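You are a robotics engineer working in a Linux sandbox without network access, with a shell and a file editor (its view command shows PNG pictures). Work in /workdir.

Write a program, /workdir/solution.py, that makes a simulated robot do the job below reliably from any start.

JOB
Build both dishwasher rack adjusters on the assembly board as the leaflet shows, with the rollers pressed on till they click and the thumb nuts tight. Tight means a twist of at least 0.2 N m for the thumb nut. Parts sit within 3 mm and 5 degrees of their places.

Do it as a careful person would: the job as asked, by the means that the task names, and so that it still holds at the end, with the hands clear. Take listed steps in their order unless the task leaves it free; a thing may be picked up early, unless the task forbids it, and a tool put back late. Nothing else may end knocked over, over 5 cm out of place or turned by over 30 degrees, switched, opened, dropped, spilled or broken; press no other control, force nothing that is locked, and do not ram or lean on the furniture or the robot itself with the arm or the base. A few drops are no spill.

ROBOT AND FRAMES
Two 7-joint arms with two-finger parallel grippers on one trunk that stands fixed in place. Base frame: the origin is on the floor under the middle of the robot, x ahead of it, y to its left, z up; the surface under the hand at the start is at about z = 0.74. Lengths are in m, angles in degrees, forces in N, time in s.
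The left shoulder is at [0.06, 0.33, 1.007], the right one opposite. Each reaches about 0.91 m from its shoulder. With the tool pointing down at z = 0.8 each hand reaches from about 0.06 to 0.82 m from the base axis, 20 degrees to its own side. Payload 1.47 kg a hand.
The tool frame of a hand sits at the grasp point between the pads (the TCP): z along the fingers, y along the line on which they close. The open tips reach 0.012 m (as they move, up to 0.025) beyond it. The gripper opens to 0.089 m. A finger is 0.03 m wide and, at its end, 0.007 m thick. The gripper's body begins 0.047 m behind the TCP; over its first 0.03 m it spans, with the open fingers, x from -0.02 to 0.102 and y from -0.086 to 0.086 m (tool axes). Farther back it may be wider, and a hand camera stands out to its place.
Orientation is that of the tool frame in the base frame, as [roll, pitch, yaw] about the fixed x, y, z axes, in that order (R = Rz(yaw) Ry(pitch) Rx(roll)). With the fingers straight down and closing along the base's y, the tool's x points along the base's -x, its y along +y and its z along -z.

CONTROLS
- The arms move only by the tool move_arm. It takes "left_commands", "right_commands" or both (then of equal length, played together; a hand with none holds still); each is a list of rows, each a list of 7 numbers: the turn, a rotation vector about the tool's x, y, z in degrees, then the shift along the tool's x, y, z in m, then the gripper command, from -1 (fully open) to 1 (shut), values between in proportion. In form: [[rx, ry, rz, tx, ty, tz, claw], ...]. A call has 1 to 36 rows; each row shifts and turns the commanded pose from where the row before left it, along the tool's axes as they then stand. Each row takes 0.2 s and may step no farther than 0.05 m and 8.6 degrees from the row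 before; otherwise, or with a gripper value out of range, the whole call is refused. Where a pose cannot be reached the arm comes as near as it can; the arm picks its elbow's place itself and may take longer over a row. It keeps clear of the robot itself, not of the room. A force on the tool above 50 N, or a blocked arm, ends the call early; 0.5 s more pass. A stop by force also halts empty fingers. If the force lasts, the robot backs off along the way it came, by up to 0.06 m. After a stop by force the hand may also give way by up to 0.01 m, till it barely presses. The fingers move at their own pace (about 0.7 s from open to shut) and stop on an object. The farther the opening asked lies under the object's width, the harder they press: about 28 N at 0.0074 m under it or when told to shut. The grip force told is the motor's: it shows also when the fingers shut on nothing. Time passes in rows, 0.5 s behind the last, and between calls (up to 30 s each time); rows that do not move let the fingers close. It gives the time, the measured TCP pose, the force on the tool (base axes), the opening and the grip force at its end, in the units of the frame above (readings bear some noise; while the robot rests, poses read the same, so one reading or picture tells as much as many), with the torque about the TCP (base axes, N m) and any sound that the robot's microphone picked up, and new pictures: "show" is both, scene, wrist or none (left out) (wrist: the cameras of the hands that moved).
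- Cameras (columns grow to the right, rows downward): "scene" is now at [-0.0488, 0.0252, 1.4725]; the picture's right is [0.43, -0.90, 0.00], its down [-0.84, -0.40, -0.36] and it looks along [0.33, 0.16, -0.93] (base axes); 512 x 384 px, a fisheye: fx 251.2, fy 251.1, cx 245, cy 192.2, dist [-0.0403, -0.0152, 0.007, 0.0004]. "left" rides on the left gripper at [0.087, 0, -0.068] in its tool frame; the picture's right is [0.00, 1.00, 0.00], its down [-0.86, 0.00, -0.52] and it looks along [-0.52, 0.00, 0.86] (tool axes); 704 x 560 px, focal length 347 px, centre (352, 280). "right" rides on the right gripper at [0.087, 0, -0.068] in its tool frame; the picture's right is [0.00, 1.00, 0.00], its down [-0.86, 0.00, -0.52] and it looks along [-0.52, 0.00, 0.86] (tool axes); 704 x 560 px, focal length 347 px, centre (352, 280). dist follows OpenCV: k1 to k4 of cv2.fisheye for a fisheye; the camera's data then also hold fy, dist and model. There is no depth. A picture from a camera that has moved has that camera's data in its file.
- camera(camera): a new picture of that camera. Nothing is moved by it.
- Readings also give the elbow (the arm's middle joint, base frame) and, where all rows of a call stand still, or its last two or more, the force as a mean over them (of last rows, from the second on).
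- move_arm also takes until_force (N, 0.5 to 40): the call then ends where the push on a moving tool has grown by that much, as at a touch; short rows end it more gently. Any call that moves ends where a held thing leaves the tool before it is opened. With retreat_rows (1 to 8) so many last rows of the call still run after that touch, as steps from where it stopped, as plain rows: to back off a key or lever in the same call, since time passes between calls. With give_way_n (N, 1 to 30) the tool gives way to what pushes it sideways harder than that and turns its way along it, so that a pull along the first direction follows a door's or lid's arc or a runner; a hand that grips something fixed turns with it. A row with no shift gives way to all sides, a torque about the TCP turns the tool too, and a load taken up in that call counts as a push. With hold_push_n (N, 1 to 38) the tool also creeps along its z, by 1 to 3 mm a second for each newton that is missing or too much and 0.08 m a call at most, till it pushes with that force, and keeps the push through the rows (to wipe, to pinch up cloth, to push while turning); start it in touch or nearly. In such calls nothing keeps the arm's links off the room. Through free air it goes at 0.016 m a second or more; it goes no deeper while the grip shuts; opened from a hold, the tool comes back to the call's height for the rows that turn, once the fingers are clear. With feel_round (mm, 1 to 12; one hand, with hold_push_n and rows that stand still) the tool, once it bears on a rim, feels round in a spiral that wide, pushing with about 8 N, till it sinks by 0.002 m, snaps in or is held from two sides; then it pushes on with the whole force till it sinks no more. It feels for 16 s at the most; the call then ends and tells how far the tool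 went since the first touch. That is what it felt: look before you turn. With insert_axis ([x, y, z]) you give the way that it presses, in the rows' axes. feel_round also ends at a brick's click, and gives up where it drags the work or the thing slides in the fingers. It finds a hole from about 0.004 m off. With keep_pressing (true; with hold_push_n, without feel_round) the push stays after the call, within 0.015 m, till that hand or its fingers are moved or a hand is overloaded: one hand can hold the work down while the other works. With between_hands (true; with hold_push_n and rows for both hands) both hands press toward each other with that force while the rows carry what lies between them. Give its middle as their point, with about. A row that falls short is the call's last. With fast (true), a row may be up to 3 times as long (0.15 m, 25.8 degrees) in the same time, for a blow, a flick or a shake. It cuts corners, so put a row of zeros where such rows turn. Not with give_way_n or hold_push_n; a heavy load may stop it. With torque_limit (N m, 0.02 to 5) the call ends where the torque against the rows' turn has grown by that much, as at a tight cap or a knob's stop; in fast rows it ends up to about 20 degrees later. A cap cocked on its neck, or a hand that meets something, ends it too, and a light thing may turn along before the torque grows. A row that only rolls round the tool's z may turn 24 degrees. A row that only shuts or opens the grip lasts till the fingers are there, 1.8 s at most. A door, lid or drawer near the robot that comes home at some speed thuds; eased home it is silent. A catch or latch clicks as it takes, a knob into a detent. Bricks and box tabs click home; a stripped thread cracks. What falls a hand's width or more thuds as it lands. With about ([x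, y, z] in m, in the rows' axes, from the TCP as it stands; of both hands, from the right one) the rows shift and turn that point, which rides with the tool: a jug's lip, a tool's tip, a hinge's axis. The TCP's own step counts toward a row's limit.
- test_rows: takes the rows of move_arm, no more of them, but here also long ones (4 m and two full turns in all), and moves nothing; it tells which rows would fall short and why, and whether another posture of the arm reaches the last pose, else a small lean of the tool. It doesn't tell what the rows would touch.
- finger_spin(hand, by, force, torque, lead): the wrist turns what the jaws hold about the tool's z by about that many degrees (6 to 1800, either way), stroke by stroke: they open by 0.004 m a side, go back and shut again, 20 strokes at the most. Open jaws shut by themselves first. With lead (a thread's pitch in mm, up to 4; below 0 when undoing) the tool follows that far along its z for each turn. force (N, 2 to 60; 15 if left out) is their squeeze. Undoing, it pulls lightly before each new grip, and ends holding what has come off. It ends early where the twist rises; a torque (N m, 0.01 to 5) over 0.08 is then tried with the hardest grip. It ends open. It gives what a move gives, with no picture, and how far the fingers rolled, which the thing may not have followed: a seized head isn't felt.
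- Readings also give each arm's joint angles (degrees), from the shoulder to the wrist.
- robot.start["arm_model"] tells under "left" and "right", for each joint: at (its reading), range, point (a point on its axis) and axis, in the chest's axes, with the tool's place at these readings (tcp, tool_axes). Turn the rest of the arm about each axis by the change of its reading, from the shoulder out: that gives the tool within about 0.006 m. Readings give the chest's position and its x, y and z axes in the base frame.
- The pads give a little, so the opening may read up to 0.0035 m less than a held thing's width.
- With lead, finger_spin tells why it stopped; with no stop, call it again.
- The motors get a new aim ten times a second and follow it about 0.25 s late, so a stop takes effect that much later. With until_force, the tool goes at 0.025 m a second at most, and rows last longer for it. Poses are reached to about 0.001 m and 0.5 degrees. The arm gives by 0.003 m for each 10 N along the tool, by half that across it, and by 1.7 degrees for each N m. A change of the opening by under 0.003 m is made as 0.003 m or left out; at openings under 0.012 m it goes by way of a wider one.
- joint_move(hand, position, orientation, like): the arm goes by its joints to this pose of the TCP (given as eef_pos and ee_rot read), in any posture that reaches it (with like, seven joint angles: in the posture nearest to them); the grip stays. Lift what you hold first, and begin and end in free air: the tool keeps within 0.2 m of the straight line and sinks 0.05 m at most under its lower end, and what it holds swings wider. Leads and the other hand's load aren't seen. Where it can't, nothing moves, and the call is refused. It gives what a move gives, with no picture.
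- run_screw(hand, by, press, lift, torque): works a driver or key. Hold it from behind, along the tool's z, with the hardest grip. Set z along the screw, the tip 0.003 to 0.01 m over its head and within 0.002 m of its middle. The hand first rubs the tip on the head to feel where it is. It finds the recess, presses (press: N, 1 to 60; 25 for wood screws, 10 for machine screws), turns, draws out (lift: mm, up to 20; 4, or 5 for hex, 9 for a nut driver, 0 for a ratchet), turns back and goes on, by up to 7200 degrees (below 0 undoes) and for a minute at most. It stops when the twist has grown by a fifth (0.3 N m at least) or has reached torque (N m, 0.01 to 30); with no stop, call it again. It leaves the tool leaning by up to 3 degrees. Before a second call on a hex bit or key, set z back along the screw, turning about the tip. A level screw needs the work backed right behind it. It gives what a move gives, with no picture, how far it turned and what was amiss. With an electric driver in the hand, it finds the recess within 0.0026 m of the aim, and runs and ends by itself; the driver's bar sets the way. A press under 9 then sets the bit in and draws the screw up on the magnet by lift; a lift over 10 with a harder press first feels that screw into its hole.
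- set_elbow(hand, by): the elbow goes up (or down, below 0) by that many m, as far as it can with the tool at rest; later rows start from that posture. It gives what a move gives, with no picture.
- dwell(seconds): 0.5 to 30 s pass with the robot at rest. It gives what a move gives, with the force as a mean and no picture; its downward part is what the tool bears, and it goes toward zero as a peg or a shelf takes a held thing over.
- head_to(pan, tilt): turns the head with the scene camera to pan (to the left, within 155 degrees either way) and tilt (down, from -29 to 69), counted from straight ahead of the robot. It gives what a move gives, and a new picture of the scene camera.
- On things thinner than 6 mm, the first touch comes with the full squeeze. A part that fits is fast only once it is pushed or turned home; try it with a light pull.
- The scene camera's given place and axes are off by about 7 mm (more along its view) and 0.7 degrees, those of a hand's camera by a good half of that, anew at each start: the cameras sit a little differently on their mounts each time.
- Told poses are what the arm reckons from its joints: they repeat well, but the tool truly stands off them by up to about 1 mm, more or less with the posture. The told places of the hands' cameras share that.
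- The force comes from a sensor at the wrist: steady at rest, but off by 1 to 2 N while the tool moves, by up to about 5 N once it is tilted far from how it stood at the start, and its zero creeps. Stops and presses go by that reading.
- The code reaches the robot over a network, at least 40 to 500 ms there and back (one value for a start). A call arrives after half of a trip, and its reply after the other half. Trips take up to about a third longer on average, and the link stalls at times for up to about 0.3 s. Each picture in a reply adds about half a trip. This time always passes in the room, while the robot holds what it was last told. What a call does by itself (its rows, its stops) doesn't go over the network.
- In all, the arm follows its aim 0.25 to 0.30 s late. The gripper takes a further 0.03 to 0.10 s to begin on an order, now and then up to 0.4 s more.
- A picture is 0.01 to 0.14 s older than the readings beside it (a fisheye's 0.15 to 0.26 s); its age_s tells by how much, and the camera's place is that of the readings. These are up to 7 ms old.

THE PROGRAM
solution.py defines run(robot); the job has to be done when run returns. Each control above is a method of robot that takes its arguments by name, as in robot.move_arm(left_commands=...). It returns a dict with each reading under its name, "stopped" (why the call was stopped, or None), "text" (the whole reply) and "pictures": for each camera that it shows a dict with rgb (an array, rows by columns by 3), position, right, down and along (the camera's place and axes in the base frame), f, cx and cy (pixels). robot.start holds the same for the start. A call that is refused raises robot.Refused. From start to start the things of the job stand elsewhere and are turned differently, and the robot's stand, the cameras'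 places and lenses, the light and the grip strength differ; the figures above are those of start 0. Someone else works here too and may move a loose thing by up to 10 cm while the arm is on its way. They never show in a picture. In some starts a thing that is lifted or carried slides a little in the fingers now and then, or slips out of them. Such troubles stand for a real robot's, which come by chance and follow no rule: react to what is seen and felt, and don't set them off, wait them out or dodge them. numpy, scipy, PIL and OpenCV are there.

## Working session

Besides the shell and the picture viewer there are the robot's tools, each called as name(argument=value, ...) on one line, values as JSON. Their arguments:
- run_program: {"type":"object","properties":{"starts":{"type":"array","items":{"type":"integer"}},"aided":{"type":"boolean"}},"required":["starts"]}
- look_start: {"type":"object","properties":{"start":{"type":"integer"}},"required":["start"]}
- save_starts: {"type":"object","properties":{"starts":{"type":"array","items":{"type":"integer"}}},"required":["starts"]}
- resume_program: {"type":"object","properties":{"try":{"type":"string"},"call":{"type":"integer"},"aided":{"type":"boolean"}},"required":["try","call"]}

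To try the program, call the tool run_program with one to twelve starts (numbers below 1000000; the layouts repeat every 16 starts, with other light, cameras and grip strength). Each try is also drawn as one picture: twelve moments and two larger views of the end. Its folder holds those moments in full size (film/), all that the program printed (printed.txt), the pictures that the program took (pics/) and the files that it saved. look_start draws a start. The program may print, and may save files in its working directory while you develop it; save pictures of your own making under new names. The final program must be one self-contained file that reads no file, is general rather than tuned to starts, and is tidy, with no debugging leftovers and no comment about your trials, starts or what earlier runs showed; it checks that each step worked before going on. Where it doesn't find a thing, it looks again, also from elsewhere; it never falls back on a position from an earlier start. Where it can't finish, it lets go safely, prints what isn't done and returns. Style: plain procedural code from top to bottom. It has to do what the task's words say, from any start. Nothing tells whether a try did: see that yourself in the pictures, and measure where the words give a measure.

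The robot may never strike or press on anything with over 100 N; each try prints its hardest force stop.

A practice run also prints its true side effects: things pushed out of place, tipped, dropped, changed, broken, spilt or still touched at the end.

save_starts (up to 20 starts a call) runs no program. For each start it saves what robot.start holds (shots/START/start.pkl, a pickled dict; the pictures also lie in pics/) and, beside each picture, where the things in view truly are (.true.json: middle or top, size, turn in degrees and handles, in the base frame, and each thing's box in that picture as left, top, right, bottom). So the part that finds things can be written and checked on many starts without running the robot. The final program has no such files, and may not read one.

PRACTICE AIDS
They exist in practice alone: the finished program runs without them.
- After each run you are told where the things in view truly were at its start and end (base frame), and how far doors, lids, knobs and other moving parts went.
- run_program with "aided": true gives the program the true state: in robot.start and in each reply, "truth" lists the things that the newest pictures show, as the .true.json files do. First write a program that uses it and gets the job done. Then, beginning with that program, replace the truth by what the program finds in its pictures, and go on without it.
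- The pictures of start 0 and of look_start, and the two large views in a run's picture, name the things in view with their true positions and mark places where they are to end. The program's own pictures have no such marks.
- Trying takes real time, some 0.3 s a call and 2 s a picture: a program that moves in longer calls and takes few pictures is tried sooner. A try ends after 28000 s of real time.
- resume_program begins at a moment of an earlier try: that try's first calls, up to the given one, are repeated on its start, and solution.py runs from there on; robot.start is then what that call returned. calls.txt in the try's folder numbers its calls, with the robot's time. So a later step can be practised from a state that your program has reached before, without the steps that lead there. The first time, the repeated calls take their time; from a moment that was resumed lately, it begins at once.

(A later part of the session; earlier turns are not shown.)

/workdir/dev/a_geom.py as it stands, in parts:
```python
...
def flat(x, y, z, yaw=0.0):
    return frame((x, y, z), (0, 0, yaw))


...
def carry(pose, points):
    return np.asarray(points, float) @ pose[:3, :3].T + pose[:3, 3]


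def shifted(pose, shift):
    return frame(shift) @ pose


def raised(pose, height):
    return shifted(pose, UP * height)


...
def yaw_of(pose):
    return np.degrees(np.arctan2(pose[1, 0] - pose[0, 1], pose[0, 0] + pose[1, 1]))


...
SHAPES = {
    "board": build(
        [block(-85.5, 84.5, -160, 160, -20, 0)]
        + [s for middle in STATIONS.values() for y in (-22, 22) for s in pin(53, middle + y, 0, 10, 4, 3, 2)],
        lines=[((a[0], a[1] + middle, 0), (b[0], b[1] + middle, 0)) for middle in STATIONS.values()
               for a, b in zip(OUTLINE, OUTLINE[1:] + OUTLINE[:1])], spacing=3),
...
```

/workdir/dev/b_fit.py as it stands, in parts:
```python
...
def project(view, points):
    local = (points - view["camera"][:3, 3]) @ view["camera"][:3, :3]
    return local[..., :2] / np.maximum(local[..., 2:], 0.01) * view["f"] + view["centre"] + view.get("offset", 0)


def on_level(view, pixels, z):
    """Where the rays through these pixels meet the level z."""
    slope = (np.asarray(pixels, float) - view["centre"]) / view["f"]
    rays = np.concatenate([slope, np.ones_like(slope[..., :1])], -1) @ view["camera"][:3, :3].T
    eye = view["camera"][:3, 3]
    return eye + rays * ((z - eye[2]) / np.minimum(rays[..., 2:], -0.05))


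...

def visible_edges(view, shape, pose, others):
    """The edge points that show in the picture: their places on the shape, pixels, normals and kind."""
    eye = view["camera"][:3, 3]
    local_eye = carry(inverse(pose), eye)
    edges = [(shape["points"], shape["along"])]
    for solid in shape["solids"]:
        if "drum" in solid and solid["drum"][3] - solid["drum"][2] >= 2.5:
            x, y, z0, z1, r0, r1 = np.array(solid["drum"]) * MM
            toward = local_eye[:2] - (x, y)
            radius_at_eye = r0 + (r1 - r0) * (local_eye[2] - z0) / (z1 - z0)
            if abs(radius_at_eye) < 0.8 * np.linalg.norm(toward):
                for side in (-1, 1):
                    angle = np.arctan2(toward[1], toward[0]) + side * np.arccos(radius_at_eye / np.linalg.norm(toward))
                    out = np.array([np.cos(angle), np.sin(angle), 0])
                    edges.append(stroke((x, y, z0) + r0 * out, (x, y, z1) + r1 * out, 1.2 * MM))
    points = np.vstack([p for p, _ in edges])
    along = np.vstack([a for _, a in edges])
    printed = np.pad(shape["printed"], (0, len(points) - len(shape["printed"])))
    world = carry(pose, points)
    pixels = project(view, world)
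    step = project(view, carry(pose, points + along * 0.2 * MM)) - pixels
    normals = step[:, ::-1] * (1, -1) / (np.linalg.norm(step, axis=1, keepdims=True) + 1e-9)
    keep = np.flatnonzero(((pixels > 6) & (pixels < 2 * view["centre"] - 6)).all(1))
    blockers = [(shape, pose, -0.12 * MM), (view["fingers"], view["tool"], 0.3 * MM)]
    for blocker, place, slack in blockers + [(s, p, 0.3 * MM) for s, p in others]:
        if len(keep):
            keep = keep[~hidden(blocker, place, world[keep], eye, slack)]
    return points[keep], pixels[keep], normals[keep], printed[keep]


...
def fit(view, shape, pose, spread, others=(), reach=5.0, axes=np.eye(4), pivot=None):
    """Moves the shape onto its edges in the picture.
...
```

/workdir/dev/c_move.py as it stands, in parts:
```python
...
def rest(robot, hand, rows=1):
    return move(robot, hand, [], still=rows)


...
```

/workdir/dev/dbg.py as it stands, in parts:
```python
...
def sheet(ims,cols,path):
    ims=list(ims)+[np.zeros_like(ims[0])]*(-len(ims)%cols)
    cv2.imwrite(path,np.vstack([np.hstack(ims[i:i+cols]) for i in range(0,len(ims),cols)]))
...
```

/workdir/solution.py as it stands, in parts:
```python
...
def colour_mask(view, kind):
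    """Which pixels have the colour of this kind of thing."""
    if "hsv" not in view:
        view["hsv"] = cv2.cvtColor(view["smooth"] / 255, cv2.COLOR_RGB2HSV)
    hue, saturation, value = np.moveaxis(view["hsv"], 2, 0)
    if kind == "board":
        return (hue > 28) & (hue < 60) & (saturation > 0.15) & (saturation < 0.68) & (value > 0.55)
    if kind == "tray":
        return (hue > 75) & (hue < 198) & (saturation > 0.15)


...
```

View /tmp/s.png

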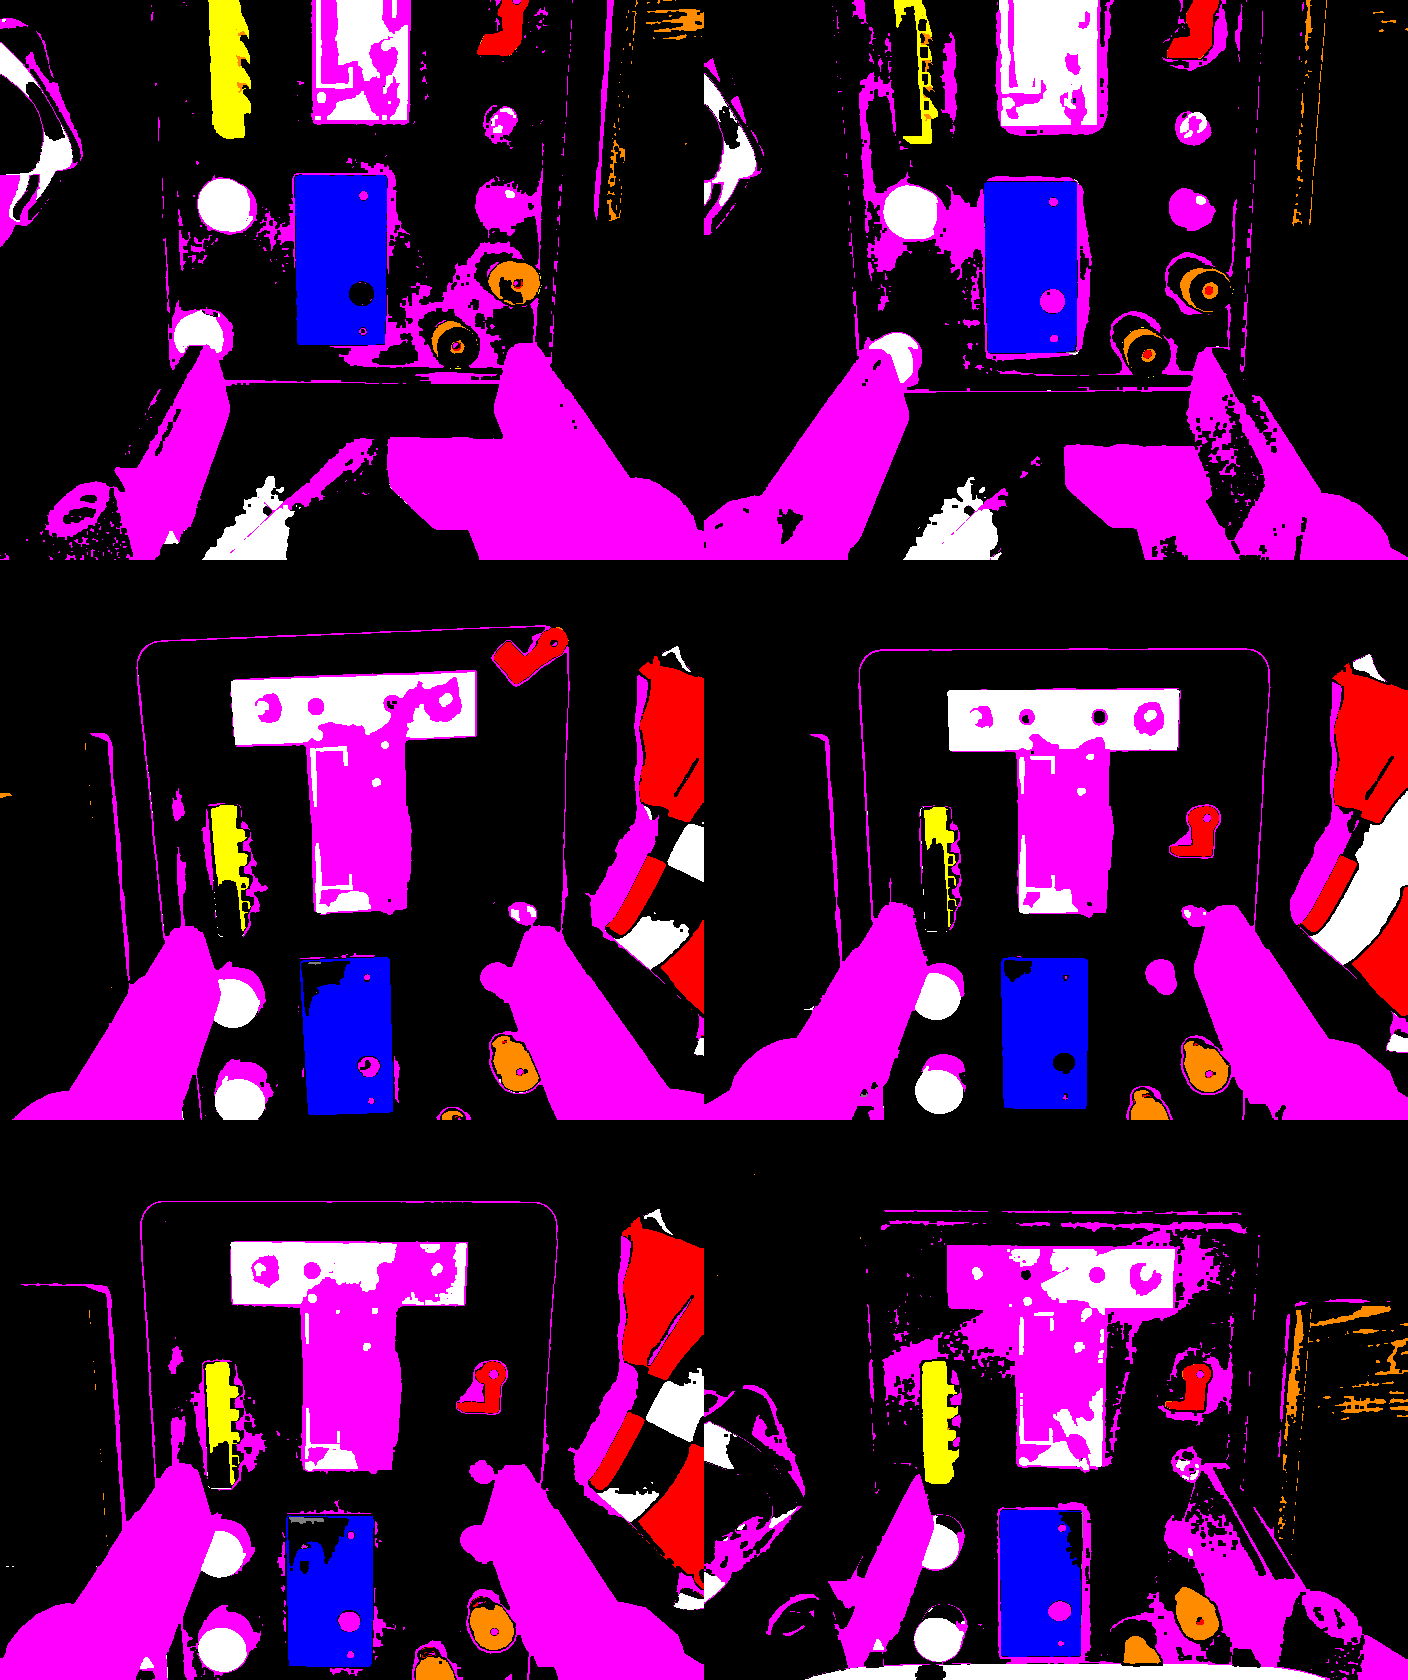

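```bash
cd /workdir/dev; cat > d_see.py <<'E'


# ---------------------------------------------------------------- finding things in pictures

# Ranges of hue (degrees), saturation and value; a kind may have several.
COLOURS = {
    "board": [(28, 60, 0.15, 0.68, 0.55, 1)],
    "tray": [(75, 198, 0.15, 1, 0, 1)],
    "carrier": [(0, 360, 0, 0.17, 0.2, 1), (200, 280, 0, 0.32, 0.15, 1)],
    "cover": [(203, 240, 0.3, 1, 0.2, 1)],
    "slider": [(44, 68, 0.62, 1, 0.3, 1), (52, 68, 0.4, 1, 0.8, 1)],
    "pawl": [(340, 371, 0.45, 1, 0.2, 1)],
    "roller": [(0, 360, 0, 0.2, 0.6, 1)],
    "nut": [(12, 42, 0.72, 1, 0.4, 1), (14, 36, 0.55, 1, 0.9, 1)],
    "button": [(0, 360, 0, 0.3, 0, 0.33), (0, 360, 0, 1, 0, 0.14)],
    "spring": [(0, 360, 0, 0.22, 0.15, 1)],
}
KINDS = ("carrier", "cover", "slider", "pawl", "roller", "nut", "button", "spring")
ROUND = ("roller", "nut", "button", "spring")
DIRECTIONS = 12
BORDER = 200


def colour_mask(view, kind):
    """Which pixels have the colour of this kind of thing."""
    hue, saturation, value = np.moveaxis(view["hsv"], 2, 0)
    mask = np.zeros(hue.shape, bool)
    for h0, h1, s0, s1, v0, v1 in COLOURS[kind]:
        mask |= ((hue - h0) % 360 <= h1 - h0) & (saturation >= s0) & (saturation <= s1) & (value >= v0) & (value <= v1)
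    square = np.ones((3, 3), np.uint8)
    mask = cv2.morphologyEx(mask.astype(np.uint8), cv2.MORPH_CLOSE, square, iterations=2)
    return cv2.morphologyEx(mask, cv2.MORPH_OPEN, square)


def silhouette(view, things):
    """The pixels that these (shape, pose) pairs cover."""
    mask = np.zeros(view["rgb"].shape[:2], np.uint8)
    for shape, pose in things:
        for solid in shape["solids"]:
            pixels = np.clip(project(view, carry(pose, solid["corners"])), -3000, 3000)
            cv2.fillConvexPoly(mask, cv2.convexHull(np.round(pixels * 8).astype(np.int32)), 1, shift=3)
    return mask


def finger_mask(view, margin):
    return cv2.dilate(silhouette(view, [(view["fingers"], view["tool"])]), np.ones((2 * margin + 1,) * 2, np.uint8))


def edge_maps(view):
    """For each direction, how clearly an edge faces that way at each pixel; middling where nothing can be seen."""
    if "edges" not in view:
        slopes = [cv2.Sobel(view["smooth"], -1, *order, scale=1 / 8) for order in ((1, 0), (0, 1))]
        angles = np.arange(DIRECTIONS) * np.pi / DIRECTIONS
        strength = np.stack([np.linalg.norm(slopes[0] * np.cos(a) + slopes[1] * np.sin(a), axis=2) for a in angles])
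        maps = np.clip((strength - 3) / 15, 0, 1) * (strength > 0.95 * strength.max(0))
        maps[:, finger_mask(view, 3) > 0] = 0.4
        view["edges"] = np.pad(maps.astype(np.float32), ((0, 0), (BORDER,) * 2, (BORDER,) * 2), constant_values=0.4)
    return view["edges"]


def slide_over(view, shape, poses, point, span):
    """Slides the shape's edges over the picture, up to span from the point: (score, pose) for each of the poses."""
    pixels_per_metre = view["f"] / np.linalg.norm(point - view["camera"][:3, 3])
    cell = int(np.clip(shape["radius"] * pixels_per_metre / 25, 1, 5))
    reach = int(min(span * pixels_per_metre, 90) / cell) + 1
    maps = [cv2.dilate(m, np.ones((2 * cell - 1,) * 2, np.uint8))[::cell, ::cell] for m in edge_maps(view)]
    open_view = dict(view, tool=raised(view["tool"], 10.0))
    results = []
    for pose in poses:
        _, pixels, normals, _ = visible_edges(open_view, shape, pose, (), margin=-90)
        facing = np.round(np.arctan2(normals[:, 1], normals[:, 0]) / np.pi * DIRECTIONS).astype(int) % DIRECTIONS
        corners = np.round((pixels + BORDER) / cell).astype(int) - reach
        total = np.zeros((2 * reach + 1,) * 2, np.float32)
        for direction, (column, row) in zip(facing, corners):
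            total += maps[direction][row:row + 2 * reach + 1, column:column + 2 * reach + 1]
        _, score, _, at = cv2.minMaxLoc(cv2.blur(total, (2, 2)))
        moved = on_level(view, project(view, point) + (np.array(at) - 0.5 - reach) * cell, point[2])
        results.append((score / max(len(pixels), 1), shifted(pose, moved - point)))
    return sorted(results, key=lambda result: -result[0]), cell


def shown_share(view, shape, pose, others=()):
    """How much of the shape's outline is in the picture and not behind something."""
    whole = visible_edges(dict(view, tool=raised(view["tool"], 10.0)), shape, pose, (), margin=-1000)[0]
    return len(visible_edges(view, shape, pose, others)[0]) / max(len(whole), 1)


def spot(view, kind, z, others=(), rests=(np.eye(4),)):
    """The things of this kind that lie on the level z in the picture, as (support, pose)."""
    shape = SHAPES[kind]
    middle = shape["corners"].mean(0)
    mask = colour_mask(view, kind) * (1 - finger_mask(view, 4)) * (1 - silhouette(view, others))
    count, labels = cv2.connectedComponents(mask)
    found = []
    for label in np.flatnonzero(np.bincount(labels.ravel(), minlength=count)[1:] > 40) + 1:
        blob = labels == label
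        while True:
            point = on_level(view, np.argwhere(blob).mean(0)[::-1], z + middle[2])
            poses = [flat(0, 0, z, yaw) @ rest for rest in rests
                     for yaw in ((0,) if kind in ROUND and abs(rest[2, 2]) > 0.99 else range(0, 360, 6))]
            poses = [shifted(pose, (point - carry(pose, middle)) * (1, 1, 0)) for pose in poses]
            area = max(silhouette(view, [(shape, poses[0])]).sum(), 1)
            if not 0.12 < blob.sum() / area < 3 or np.linalg.norm(point - view["camera"][:3, 3]) > 0.42:
                break
            guesses, cell = slide_over(view, shape, poses, point, min(1.2 * shape["radius"], 0.03))
            spread = (4, 4, 0.3, 0.05, 0.05, 0.01 if len(poses) == 1 else 4)
            fits = [fit(view, shape, pose, spread, others, reach=2 + 1.5 * cell)
                    for score, pose in guesses[:3] if score > max(0.35, 0.8 * guesses[0][0])]
            pose, support = max(fits, key=lambda result: result[1], default=(poses[0], 0.0))
            covered = silhouette(view, [(shape, pose)]) > 0
            trace(kind, point, guesses[0][0], support, mask[covered].mean() if covered.any() else 0, shown_share(view, shape, pose, others), pose[:3, 3], yaw_of(pose))
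            if support < 0.6 or shown_share(view, shape, pose, others) < 0.6 or (blob & covered).sum() < 0.12 * area:
                break
            found.append((support, pose))
            blob &= ~covered
            if blob.sum() < 0.25 * area:
                break
    return found
E
python - <<'E'
s=open('/workdir/dev/b_fit.py').read()
s=s.replace(''' + view.get("offset", 0)''','')
s=s.replace('def visible_edges(view, shape, pose, others):','def visible_edges(view, shape, pose, others, margin=6):')
s=s.replace('((pixels > 6) & (pixels < 2 * view["centre"] - 6))','((pixels > margin) & (pixels < 2 * view["centre"] - margin))')
open('/workdir/dev/b_fit.py','w').write(s)
E
cat > /tmp/a.py <<'E'
for f in ('a_geom','b_fit','d_see','dbg'): exec(open(f+'.py').read())
import time
log=[]
def trace(*a): log.append((s,i)+a)
for s in (0,1,5,7,10,14):
  for i in (10,11,17,18):
    v=lv(f'005_start{s}',i); z=v['ARMS'][v['hand']]['board'][2,3]-0.016
    t=time.time(); out=[]; others=[]
    for k in KINDS:
        r=spot(v,k,z,others); others+=[(SHAPES[k],p) for _,p in r]
        out.append(k[:3]+':'+' '.join('%.2f%s'%(a,'' if k in ROUND else '@%.0f'%yaw_of(p)) for a,p in r))
    print(s,i,'%.1fs'%(time.time()-t),' | '.join(out))
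print('rejected with support>0.45')
for l in log:
    if l[5]>0.45 and (l[5]<0.68 or l[7]<0.6): print(l[0],l[1],l[2],np.round(l[4:8],2),l[8].round(3),round(l[9]))
E
python /tmp/a.py
```

```text
0 10 3.0s car:0.90@-0 | cov:0.91@-0 | sli:0.98@-0 | paw:0.92@-1 | rol:0.87 0.67 | nut:0.95 0.90 | but: | spr:0.92
0 11 4.7s car: | cov:0.89@-0 | sli:0.95@-0 | paw:0.94@-0 | rol:0.89 0.90 | nut:0.94 0.92 | but:0.86 | spr:0.92
0 17 3.3s car:0.84@0 | cov:0.79@-0 | sli:0.95@-0 | paw:0.96@1 | rol:0.86 0.74 | nut:0.92 | but:0.68 | spr:0.89
0 18 4.6s car: | cov:0.90@0 | sli:0.92@0 | paw:0.90@-0 | rol:0.88 0.89 | nut:0.98 0.94 | but:0.79 | spr:0.90
1 10 5.7s car:0.87@-0 | cov:0.83@-0 | sli:0.93@-0 | paw:0.95@-1 | rol:0.83 0.81 | nut:0.85 | but: | spr:
1 11 5.8s car: | cov:0.85@-0 | sli:0.89@-0 | paw:0.86@-1 | rol:0.89 0.88 | nut:0.89 0.78 | but:0.79 | spr:
1 17 5.1s car:0.83@0 | cov:0.79@-0 | sli:0.95@-0 | paw:0.92@1 | rol:0.87 0.82 | nut:0.95 0.99 | but: | spr:0.95
1 18 5.7s car: | cov:0.94@0 | sli:0.89@0 | paw:0.87@-0 | rol:0.88 0.89 | nut:1.00 0.96 | but:0.79 | spr:0.93
5 10 4.6s car:0.84@-0 | cov:0.68@-0 | sli:0.94@-0 | paw:0.93@-1 | rol:0.89 0.72 | nut:0.79 | but: | spr:0.73
5 11 4.5s car: | cov:0.86@-0 | sli:0.88@-0 | paw:0.90@-1 | rol:0.91 0.90 | nut:0.76 | but:0.80 | spr:0.84
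5 17 3.7s car:0.81@0 | cov:0.85@-0 | sli:0.93@0 | paw:0.93@1 | rol:0.89 0.79 | nut: | but: | spr:0.91
5 18 5.6s car: | cov:0.85@0 | sli:0.92@0 | paw:0.89@-0 | rol:0.87 0.89 | nut:0.92 0.96 | but:0.80 | spr:0.89
7 10 3.4s car:0.86@-0 | cov:0.83@-0 | sli:0.93@-0 | paw:0.93@-0 | rol:0.78 | nut:0.88 0.68 | but: | spr:0.87
7 11 5.2s car: | cov:0.89@-0 | sli:0.93@-0 | paw:0.91@-0 | rol:0.88 0.86 | nut:0.96 0.92 | but:0.83 | spr:0.87
7 17 3.5s car:0.80@2 | cov:0.81@1 | sli:0.93@2 | paw:0.88@-47 | rol:0.83 0.71 | nut:0.93 | but: | spr:0.82
7 18 4.5s car: | cov:0.87@2 | sli:0.89@2 | paw: | rol:0.89 0.90 | nut:0.94 0.94 | but:0.76 | spr:0.86
10 10 3.6s car:0.81@-2 | cov:0.75@-2 | sli:0.91@-2 | paw:0.90@-3 | rol:0.85 0.71 | nut:0.89 | but:0.74 | spr:0.90
10 11 4.8s car: | cov:0.92@-2 | sli:0.89@-2 | paw: | rol:0.88 0.89 | nut:0.91 0.71 | but:0.80 | spr:0.85
10 17 3.8s car:0.85@-0 | cov:0.85@-0 | sli:0.96@-0 | paw:0.95@-0 | rol:0.81 0.71 | nut:0.98 | but: | spr:0.93
10 18 5.7s car: | cov:0.92@0 | sli:0.91@0 | paw:0.91@-0 | rol:0.90 0.90 | nut:0.98 0.95 | but:0.79 | spr:0.93
14 10 3.5s car:0.85@-0 | cov:0.79@-0 | sli:0.89@-0 | paw:0.93@-0 | rol:0.81 | nut:0.92 | but: | spr:0.85
14 11 5.3s car: | cov:0.88@-0 | sli:0.94@-0 | paw:0.93@-0 | rol:0.89 0.95 | nut:0.95 0.90 | but:0.84 | spr:0.88
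14 17 4.9s car:0.79@0 | cov:0.81@-0 | sli:0.93@-0 | paw:0.92@-0 | rol:0.83 0.79 | nut:0.94 | but:0.81 | spr:
14 18 5.4s car: | cov:0.88@0 | sli:0.88@-0 | paw:0.83@-0 | rol:0.87 0.88 | nut:0.98 0.95 | but:0.74 | spr:0.82
rejected with support>0.45
0 10 roller [0.66 0.67 0.32 0.69] [0.535 0.424 0.744] 0
0 10 button [0.53 0.74 0.22 0.51] [0.617 0.241 0.744] 0
0 17 nut [0.64 0.97 0.44 0.57] [ 0.532 -0.353  0.745] 0
0 17 button [0.39 0.52 0.04 0.85] [ 0.727 -0.382  0.745] 0
0 18 pawl [0.38 0.5  1.   0.1 ] [ 0.623 -0.515  0.745] 156
0 18 spring [0.38 0.76 0.82 0.12] [ 0.571 -0.523  0.745] 0
1 10 nut [0.69 0.9  0.72 0.59] [0.57  0.164 0.744] 0
1 10 button [0.4  0.54 0.06 0.86] [0.763 0.134 0.744] 0
1 10 button [0.51 0.74 0.14 0.45] [0.653 0.135 0.744] 0
1 10 button [0.37 0.51 0.19 0.76] [0.616 0.136 0.744] 0
1 11 button [0.36 0.52 0.35 0.29] [0.664 0.438 0.744] 0
1 17 roller [0.35 0.63 0.43 0.18] [ 0.915 -0.265  0.744] 0
1 17 button [0.5  0.74 0.32 0.56] [ 0.652 -0.485  0.744] 0
1 18 roller [0.38 0.49 0.38 0.23] [ 0.409 -0.31   0.744] 0
1 18 spring [0.37 0.68 0.89 0.14] [ 0.607 -0.628  0.744] 0
5 10 button [0.51 0.77 0.23 0.51] [0.654 0.207 0.744] 0
5 10 spring [0.42 0.63 0.14 0.55] [0.65  0.206 0.744] 0
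5 11 roller [0.37 0.59 0.29 0.26] [0.637 0.531 0.744] 0
5 11 spring [0.43 0.96 0.11 0.17] [0.457 0.183 0.744] 0
5 17 pawl [0.42 0.46 0.9  0.51] [ 0.65  -0.567  0.744] -38
5 17 nut [0.65 0.96 0.62 0.53] [ 0.568 -0.387  0.744] 0
5 17 button [0.55 0.72 0.33 0.56] [ 0.652 -0.416  0.744] 0
5 17 spring [0.46 0.73 0.22 0.22] [ 0.612 -0.56   0.744] 0
5 18 pawl [0.38 0.47 1.   0.1 ] [ 0.658 -0.549  0.744] 162
5 18 spring [0.38 0.65 0.49 0.15] [ 0.608 -0.554  0.744] 0
7 10 button [0.52 0.87 0.19 0.49] [0.626 0.311 0.744] 0
7 10 spring [0.42 0.68 0.09 0.52] [0.622 0.311 0.744] 0
7 17 pawl [0.48 0.58 0.82 0.28] [ 0.62  -0.455  0.745] -37
7 17 button [0.56 0.75 0.27 0.44] [ 0.625 -0.311  0.745] 0
7 17 spring [0.36 0.92 0.47 0.09] [ 0.573 -0.45   0.745] 0
7 18 roller [0.41 0.5  0.21 0.39] [ 0.424 -0.11   0.745] 0
10 10 nut [0.65 0.91 0.81 0.6 ] [0.539 0.424 0.744] 0
10 11 pawl [0.6  0.75 0.81 0.59] [0.732 0.387 0.744] 0
10 17 pawl [0.44 0.5  0.87 0.49] [ 0.615 -0.391  0.746] -37
10 17 roller [0.42 0.5  0.16 0.14] [ 0.568 -0.385  0.746] 0
10 17 nut [0.65 0.97 0.56 0.53] [ 0.533 -0.211  0.746] 0
10 17 button [0.4  0.49 0.03 0.84] [ 0.727 -0.241  0.746] 0
10 17 button [0.53 0.77 0.21 0.51] [ 0.617 -0.239  0.746] 0
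10 17 spring [0.43 0.6  0.58 0.31] [ 0.577 -0.384  0.746] 0
10 18 pawl [0.4  0.47 0.98 0.07] [ 0.667 -0.366  0.746] 54
14 10 roller [0.61 0.59 0.91 0.48] [0.528 0.353 0.743] 0
14 10 nut [0.6  0.84 0.9  0.48] [0.535 0.198 0.743] 0
14 10 button [0.51 0.78 0.37 0.59] [0.619 0.169 0.743] 0
14 10 spring [0.4  0.53 0.43 0.7 ] [0.614 0.168 0.743] 0
14 11 carrier [0.48 0.46 0.29 0.44] [0.397 0.333 0.743] 135
14 11 spring [0.43 0.51 0.25 0.48] [0.441 0.152 0.743] 0
14 17 nut [0.63 0.9  0.63 0.54] [ 0.533 -0.421  0.745] 0
14 17 spring [0.45 0.65 0.34 0.57] [ 0.665 -0.45   0.745] 0
```

```bash
cd /workdir/dev; cat > /tmp/a.py <<'E'
for f in ('a_geom','b_fit','d_see','dbg'): exec(open(f+'.py').read())
ims=[]
for s,i in ((1,11),(5,11)):
    v=lv(f'005_start{s}',i)
    ims.append(v['rgb'][:,:,::-1]); ims.append(cv2.cvtColor(colour_mask(v,'spring')*255,cv2.COLOR_GRAY2BGR))
sheet(ims,2,'/tmp/s.png')
E
python /tmp/a.py
```

```text
(no output)
```

View /tmp/s.png

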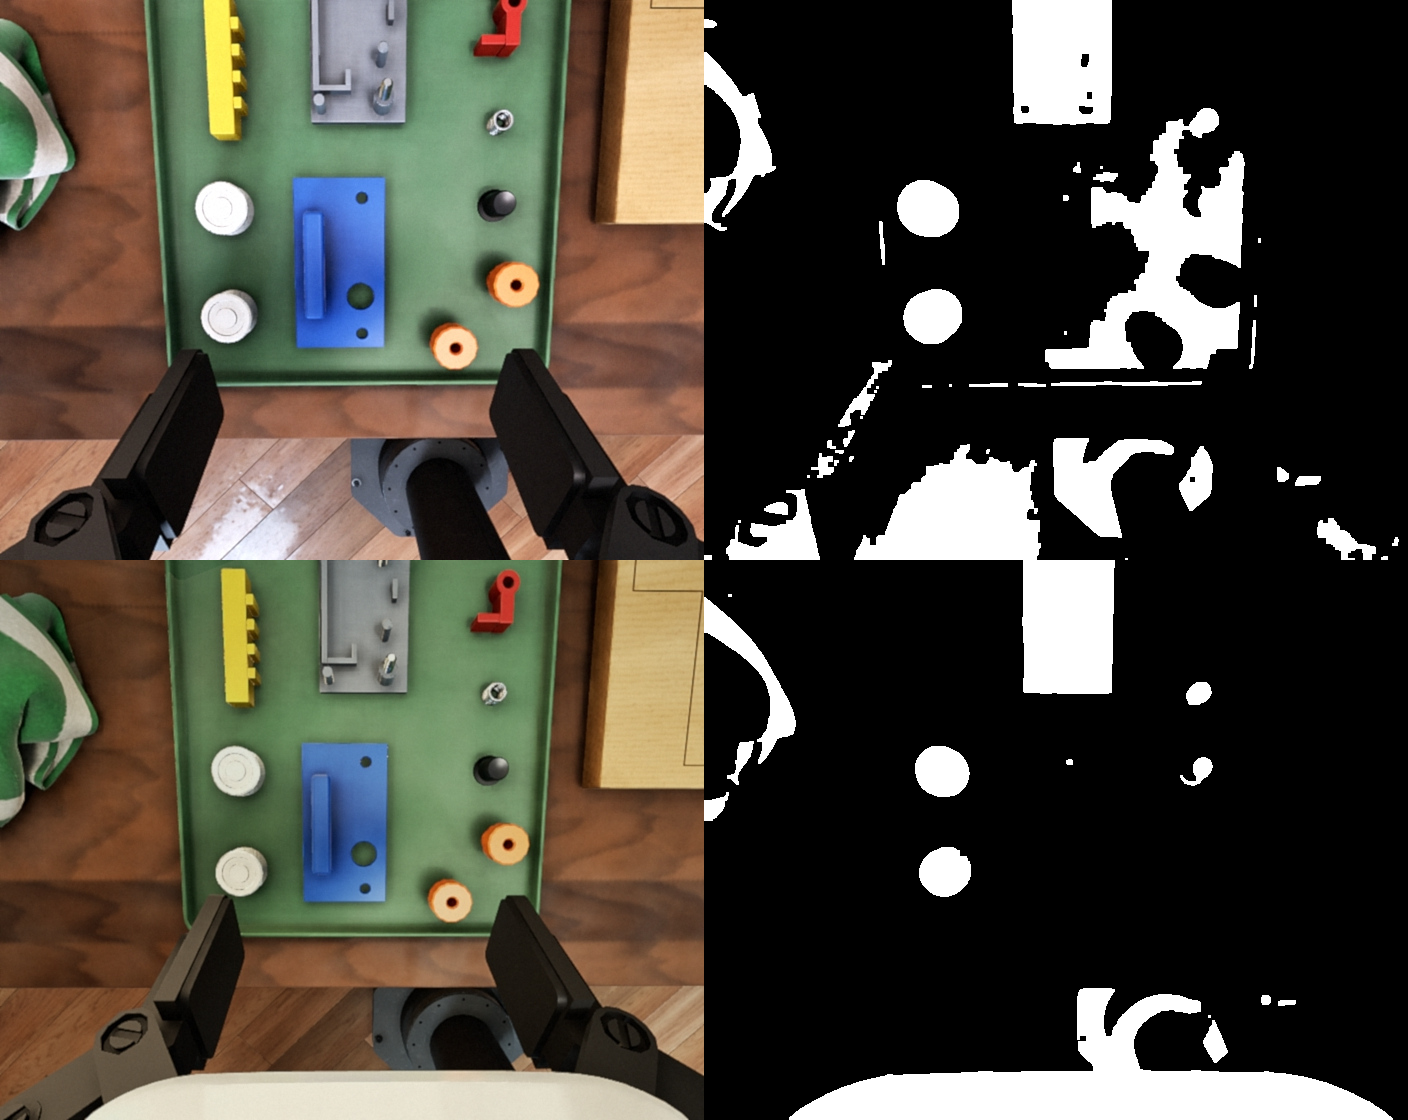

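```bash
cd /workdir; head -c 1500 runs/005_start0/calls.txt; echo; tail -3 runs/005_start0/calls.txt | cut -c1-300; ls runs/005_start0; cat dev/old_solution_005.txt | sed -n '/def find_slab/,/def calibrate/p' | head -5
```

```text
1 4.2 s joint_move
2 4.2 s camera
3 8.5 s joint_move
4 8.6 s camera
5 10.6 s move_arm
6 10.7 s camera
7 12.7 s move_arm
8 12.7 s camera
9 15.3 s move_arm
10 18.5 s move_arm
11 19.3 s move_arm
12 19.3 s camera
13 22.9 s move_arm
14 23.7 s move_arm
15 23.8 s camera
16 26.1 s move_arm
17 26.9 s move_arm
18 26.9 s camera
19 30.3 s move_arm
20 31.1 s move_arm
21 31.2 s camera
22 34.1 s move_arm
23 34.9 s move_arm
24 34.9 s camera
25 38.1 s move_arm
26 38.2 s camera
27 40.2 s move_arm
28 40.3 s camera
29 41.9 s move_arm
30 45.1 s move_arm
31 45.9 s move_arm
32 45.9 s camera
33 49.5 s move_arm
34 50.3 s move_arm
35 50.3 s camera
36 52.9 s move_arm
37 53.6 s move_arm
38 53.7 s camera
39 57.1 s move_arm
40 57.8 s move_arm
41 57.9 s camera
42 60.8 s move_arm
43 61.6 s move_arm
44 61.7 s camera
45 64.8 s move_arm
46 64.8 s camera
47 66.8 s move_arm
48 66.9 s camera
49 68.6 s move_arm

47 66.8 s move_arm
48 66.9 s camera
49 68.6 s move_arm
calls.txt
film
film.png
pics
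printed.txt
solution.py
v001.pkl
v002.pkl
v003.pkl
v004.pkl
v005.pkl
v006.pkl
v007.pkl
v008.pkl
v009.pkl
v010.pkl
v011.pkl
v012.pkl
v013.pkl
v014.pkl
v015.pkl
v016.pkl
v017.pkl
v018.pkl
def find_slab(views, kind, length, width, z, y_range):
    """The best place for a rectangle of this colour on a map of the desk, and how well it fits (0 to 1)."""
    cell = 0.003
    xs, ys = np.arange(0.3, 1.1, cell), np.arange(-0.9, 0.9, cell)
    grid = np.stack([*np.meshgrid(xs, ys, indexing="ij"), np.full((len(xs), len(ys)), z)], -1)
```

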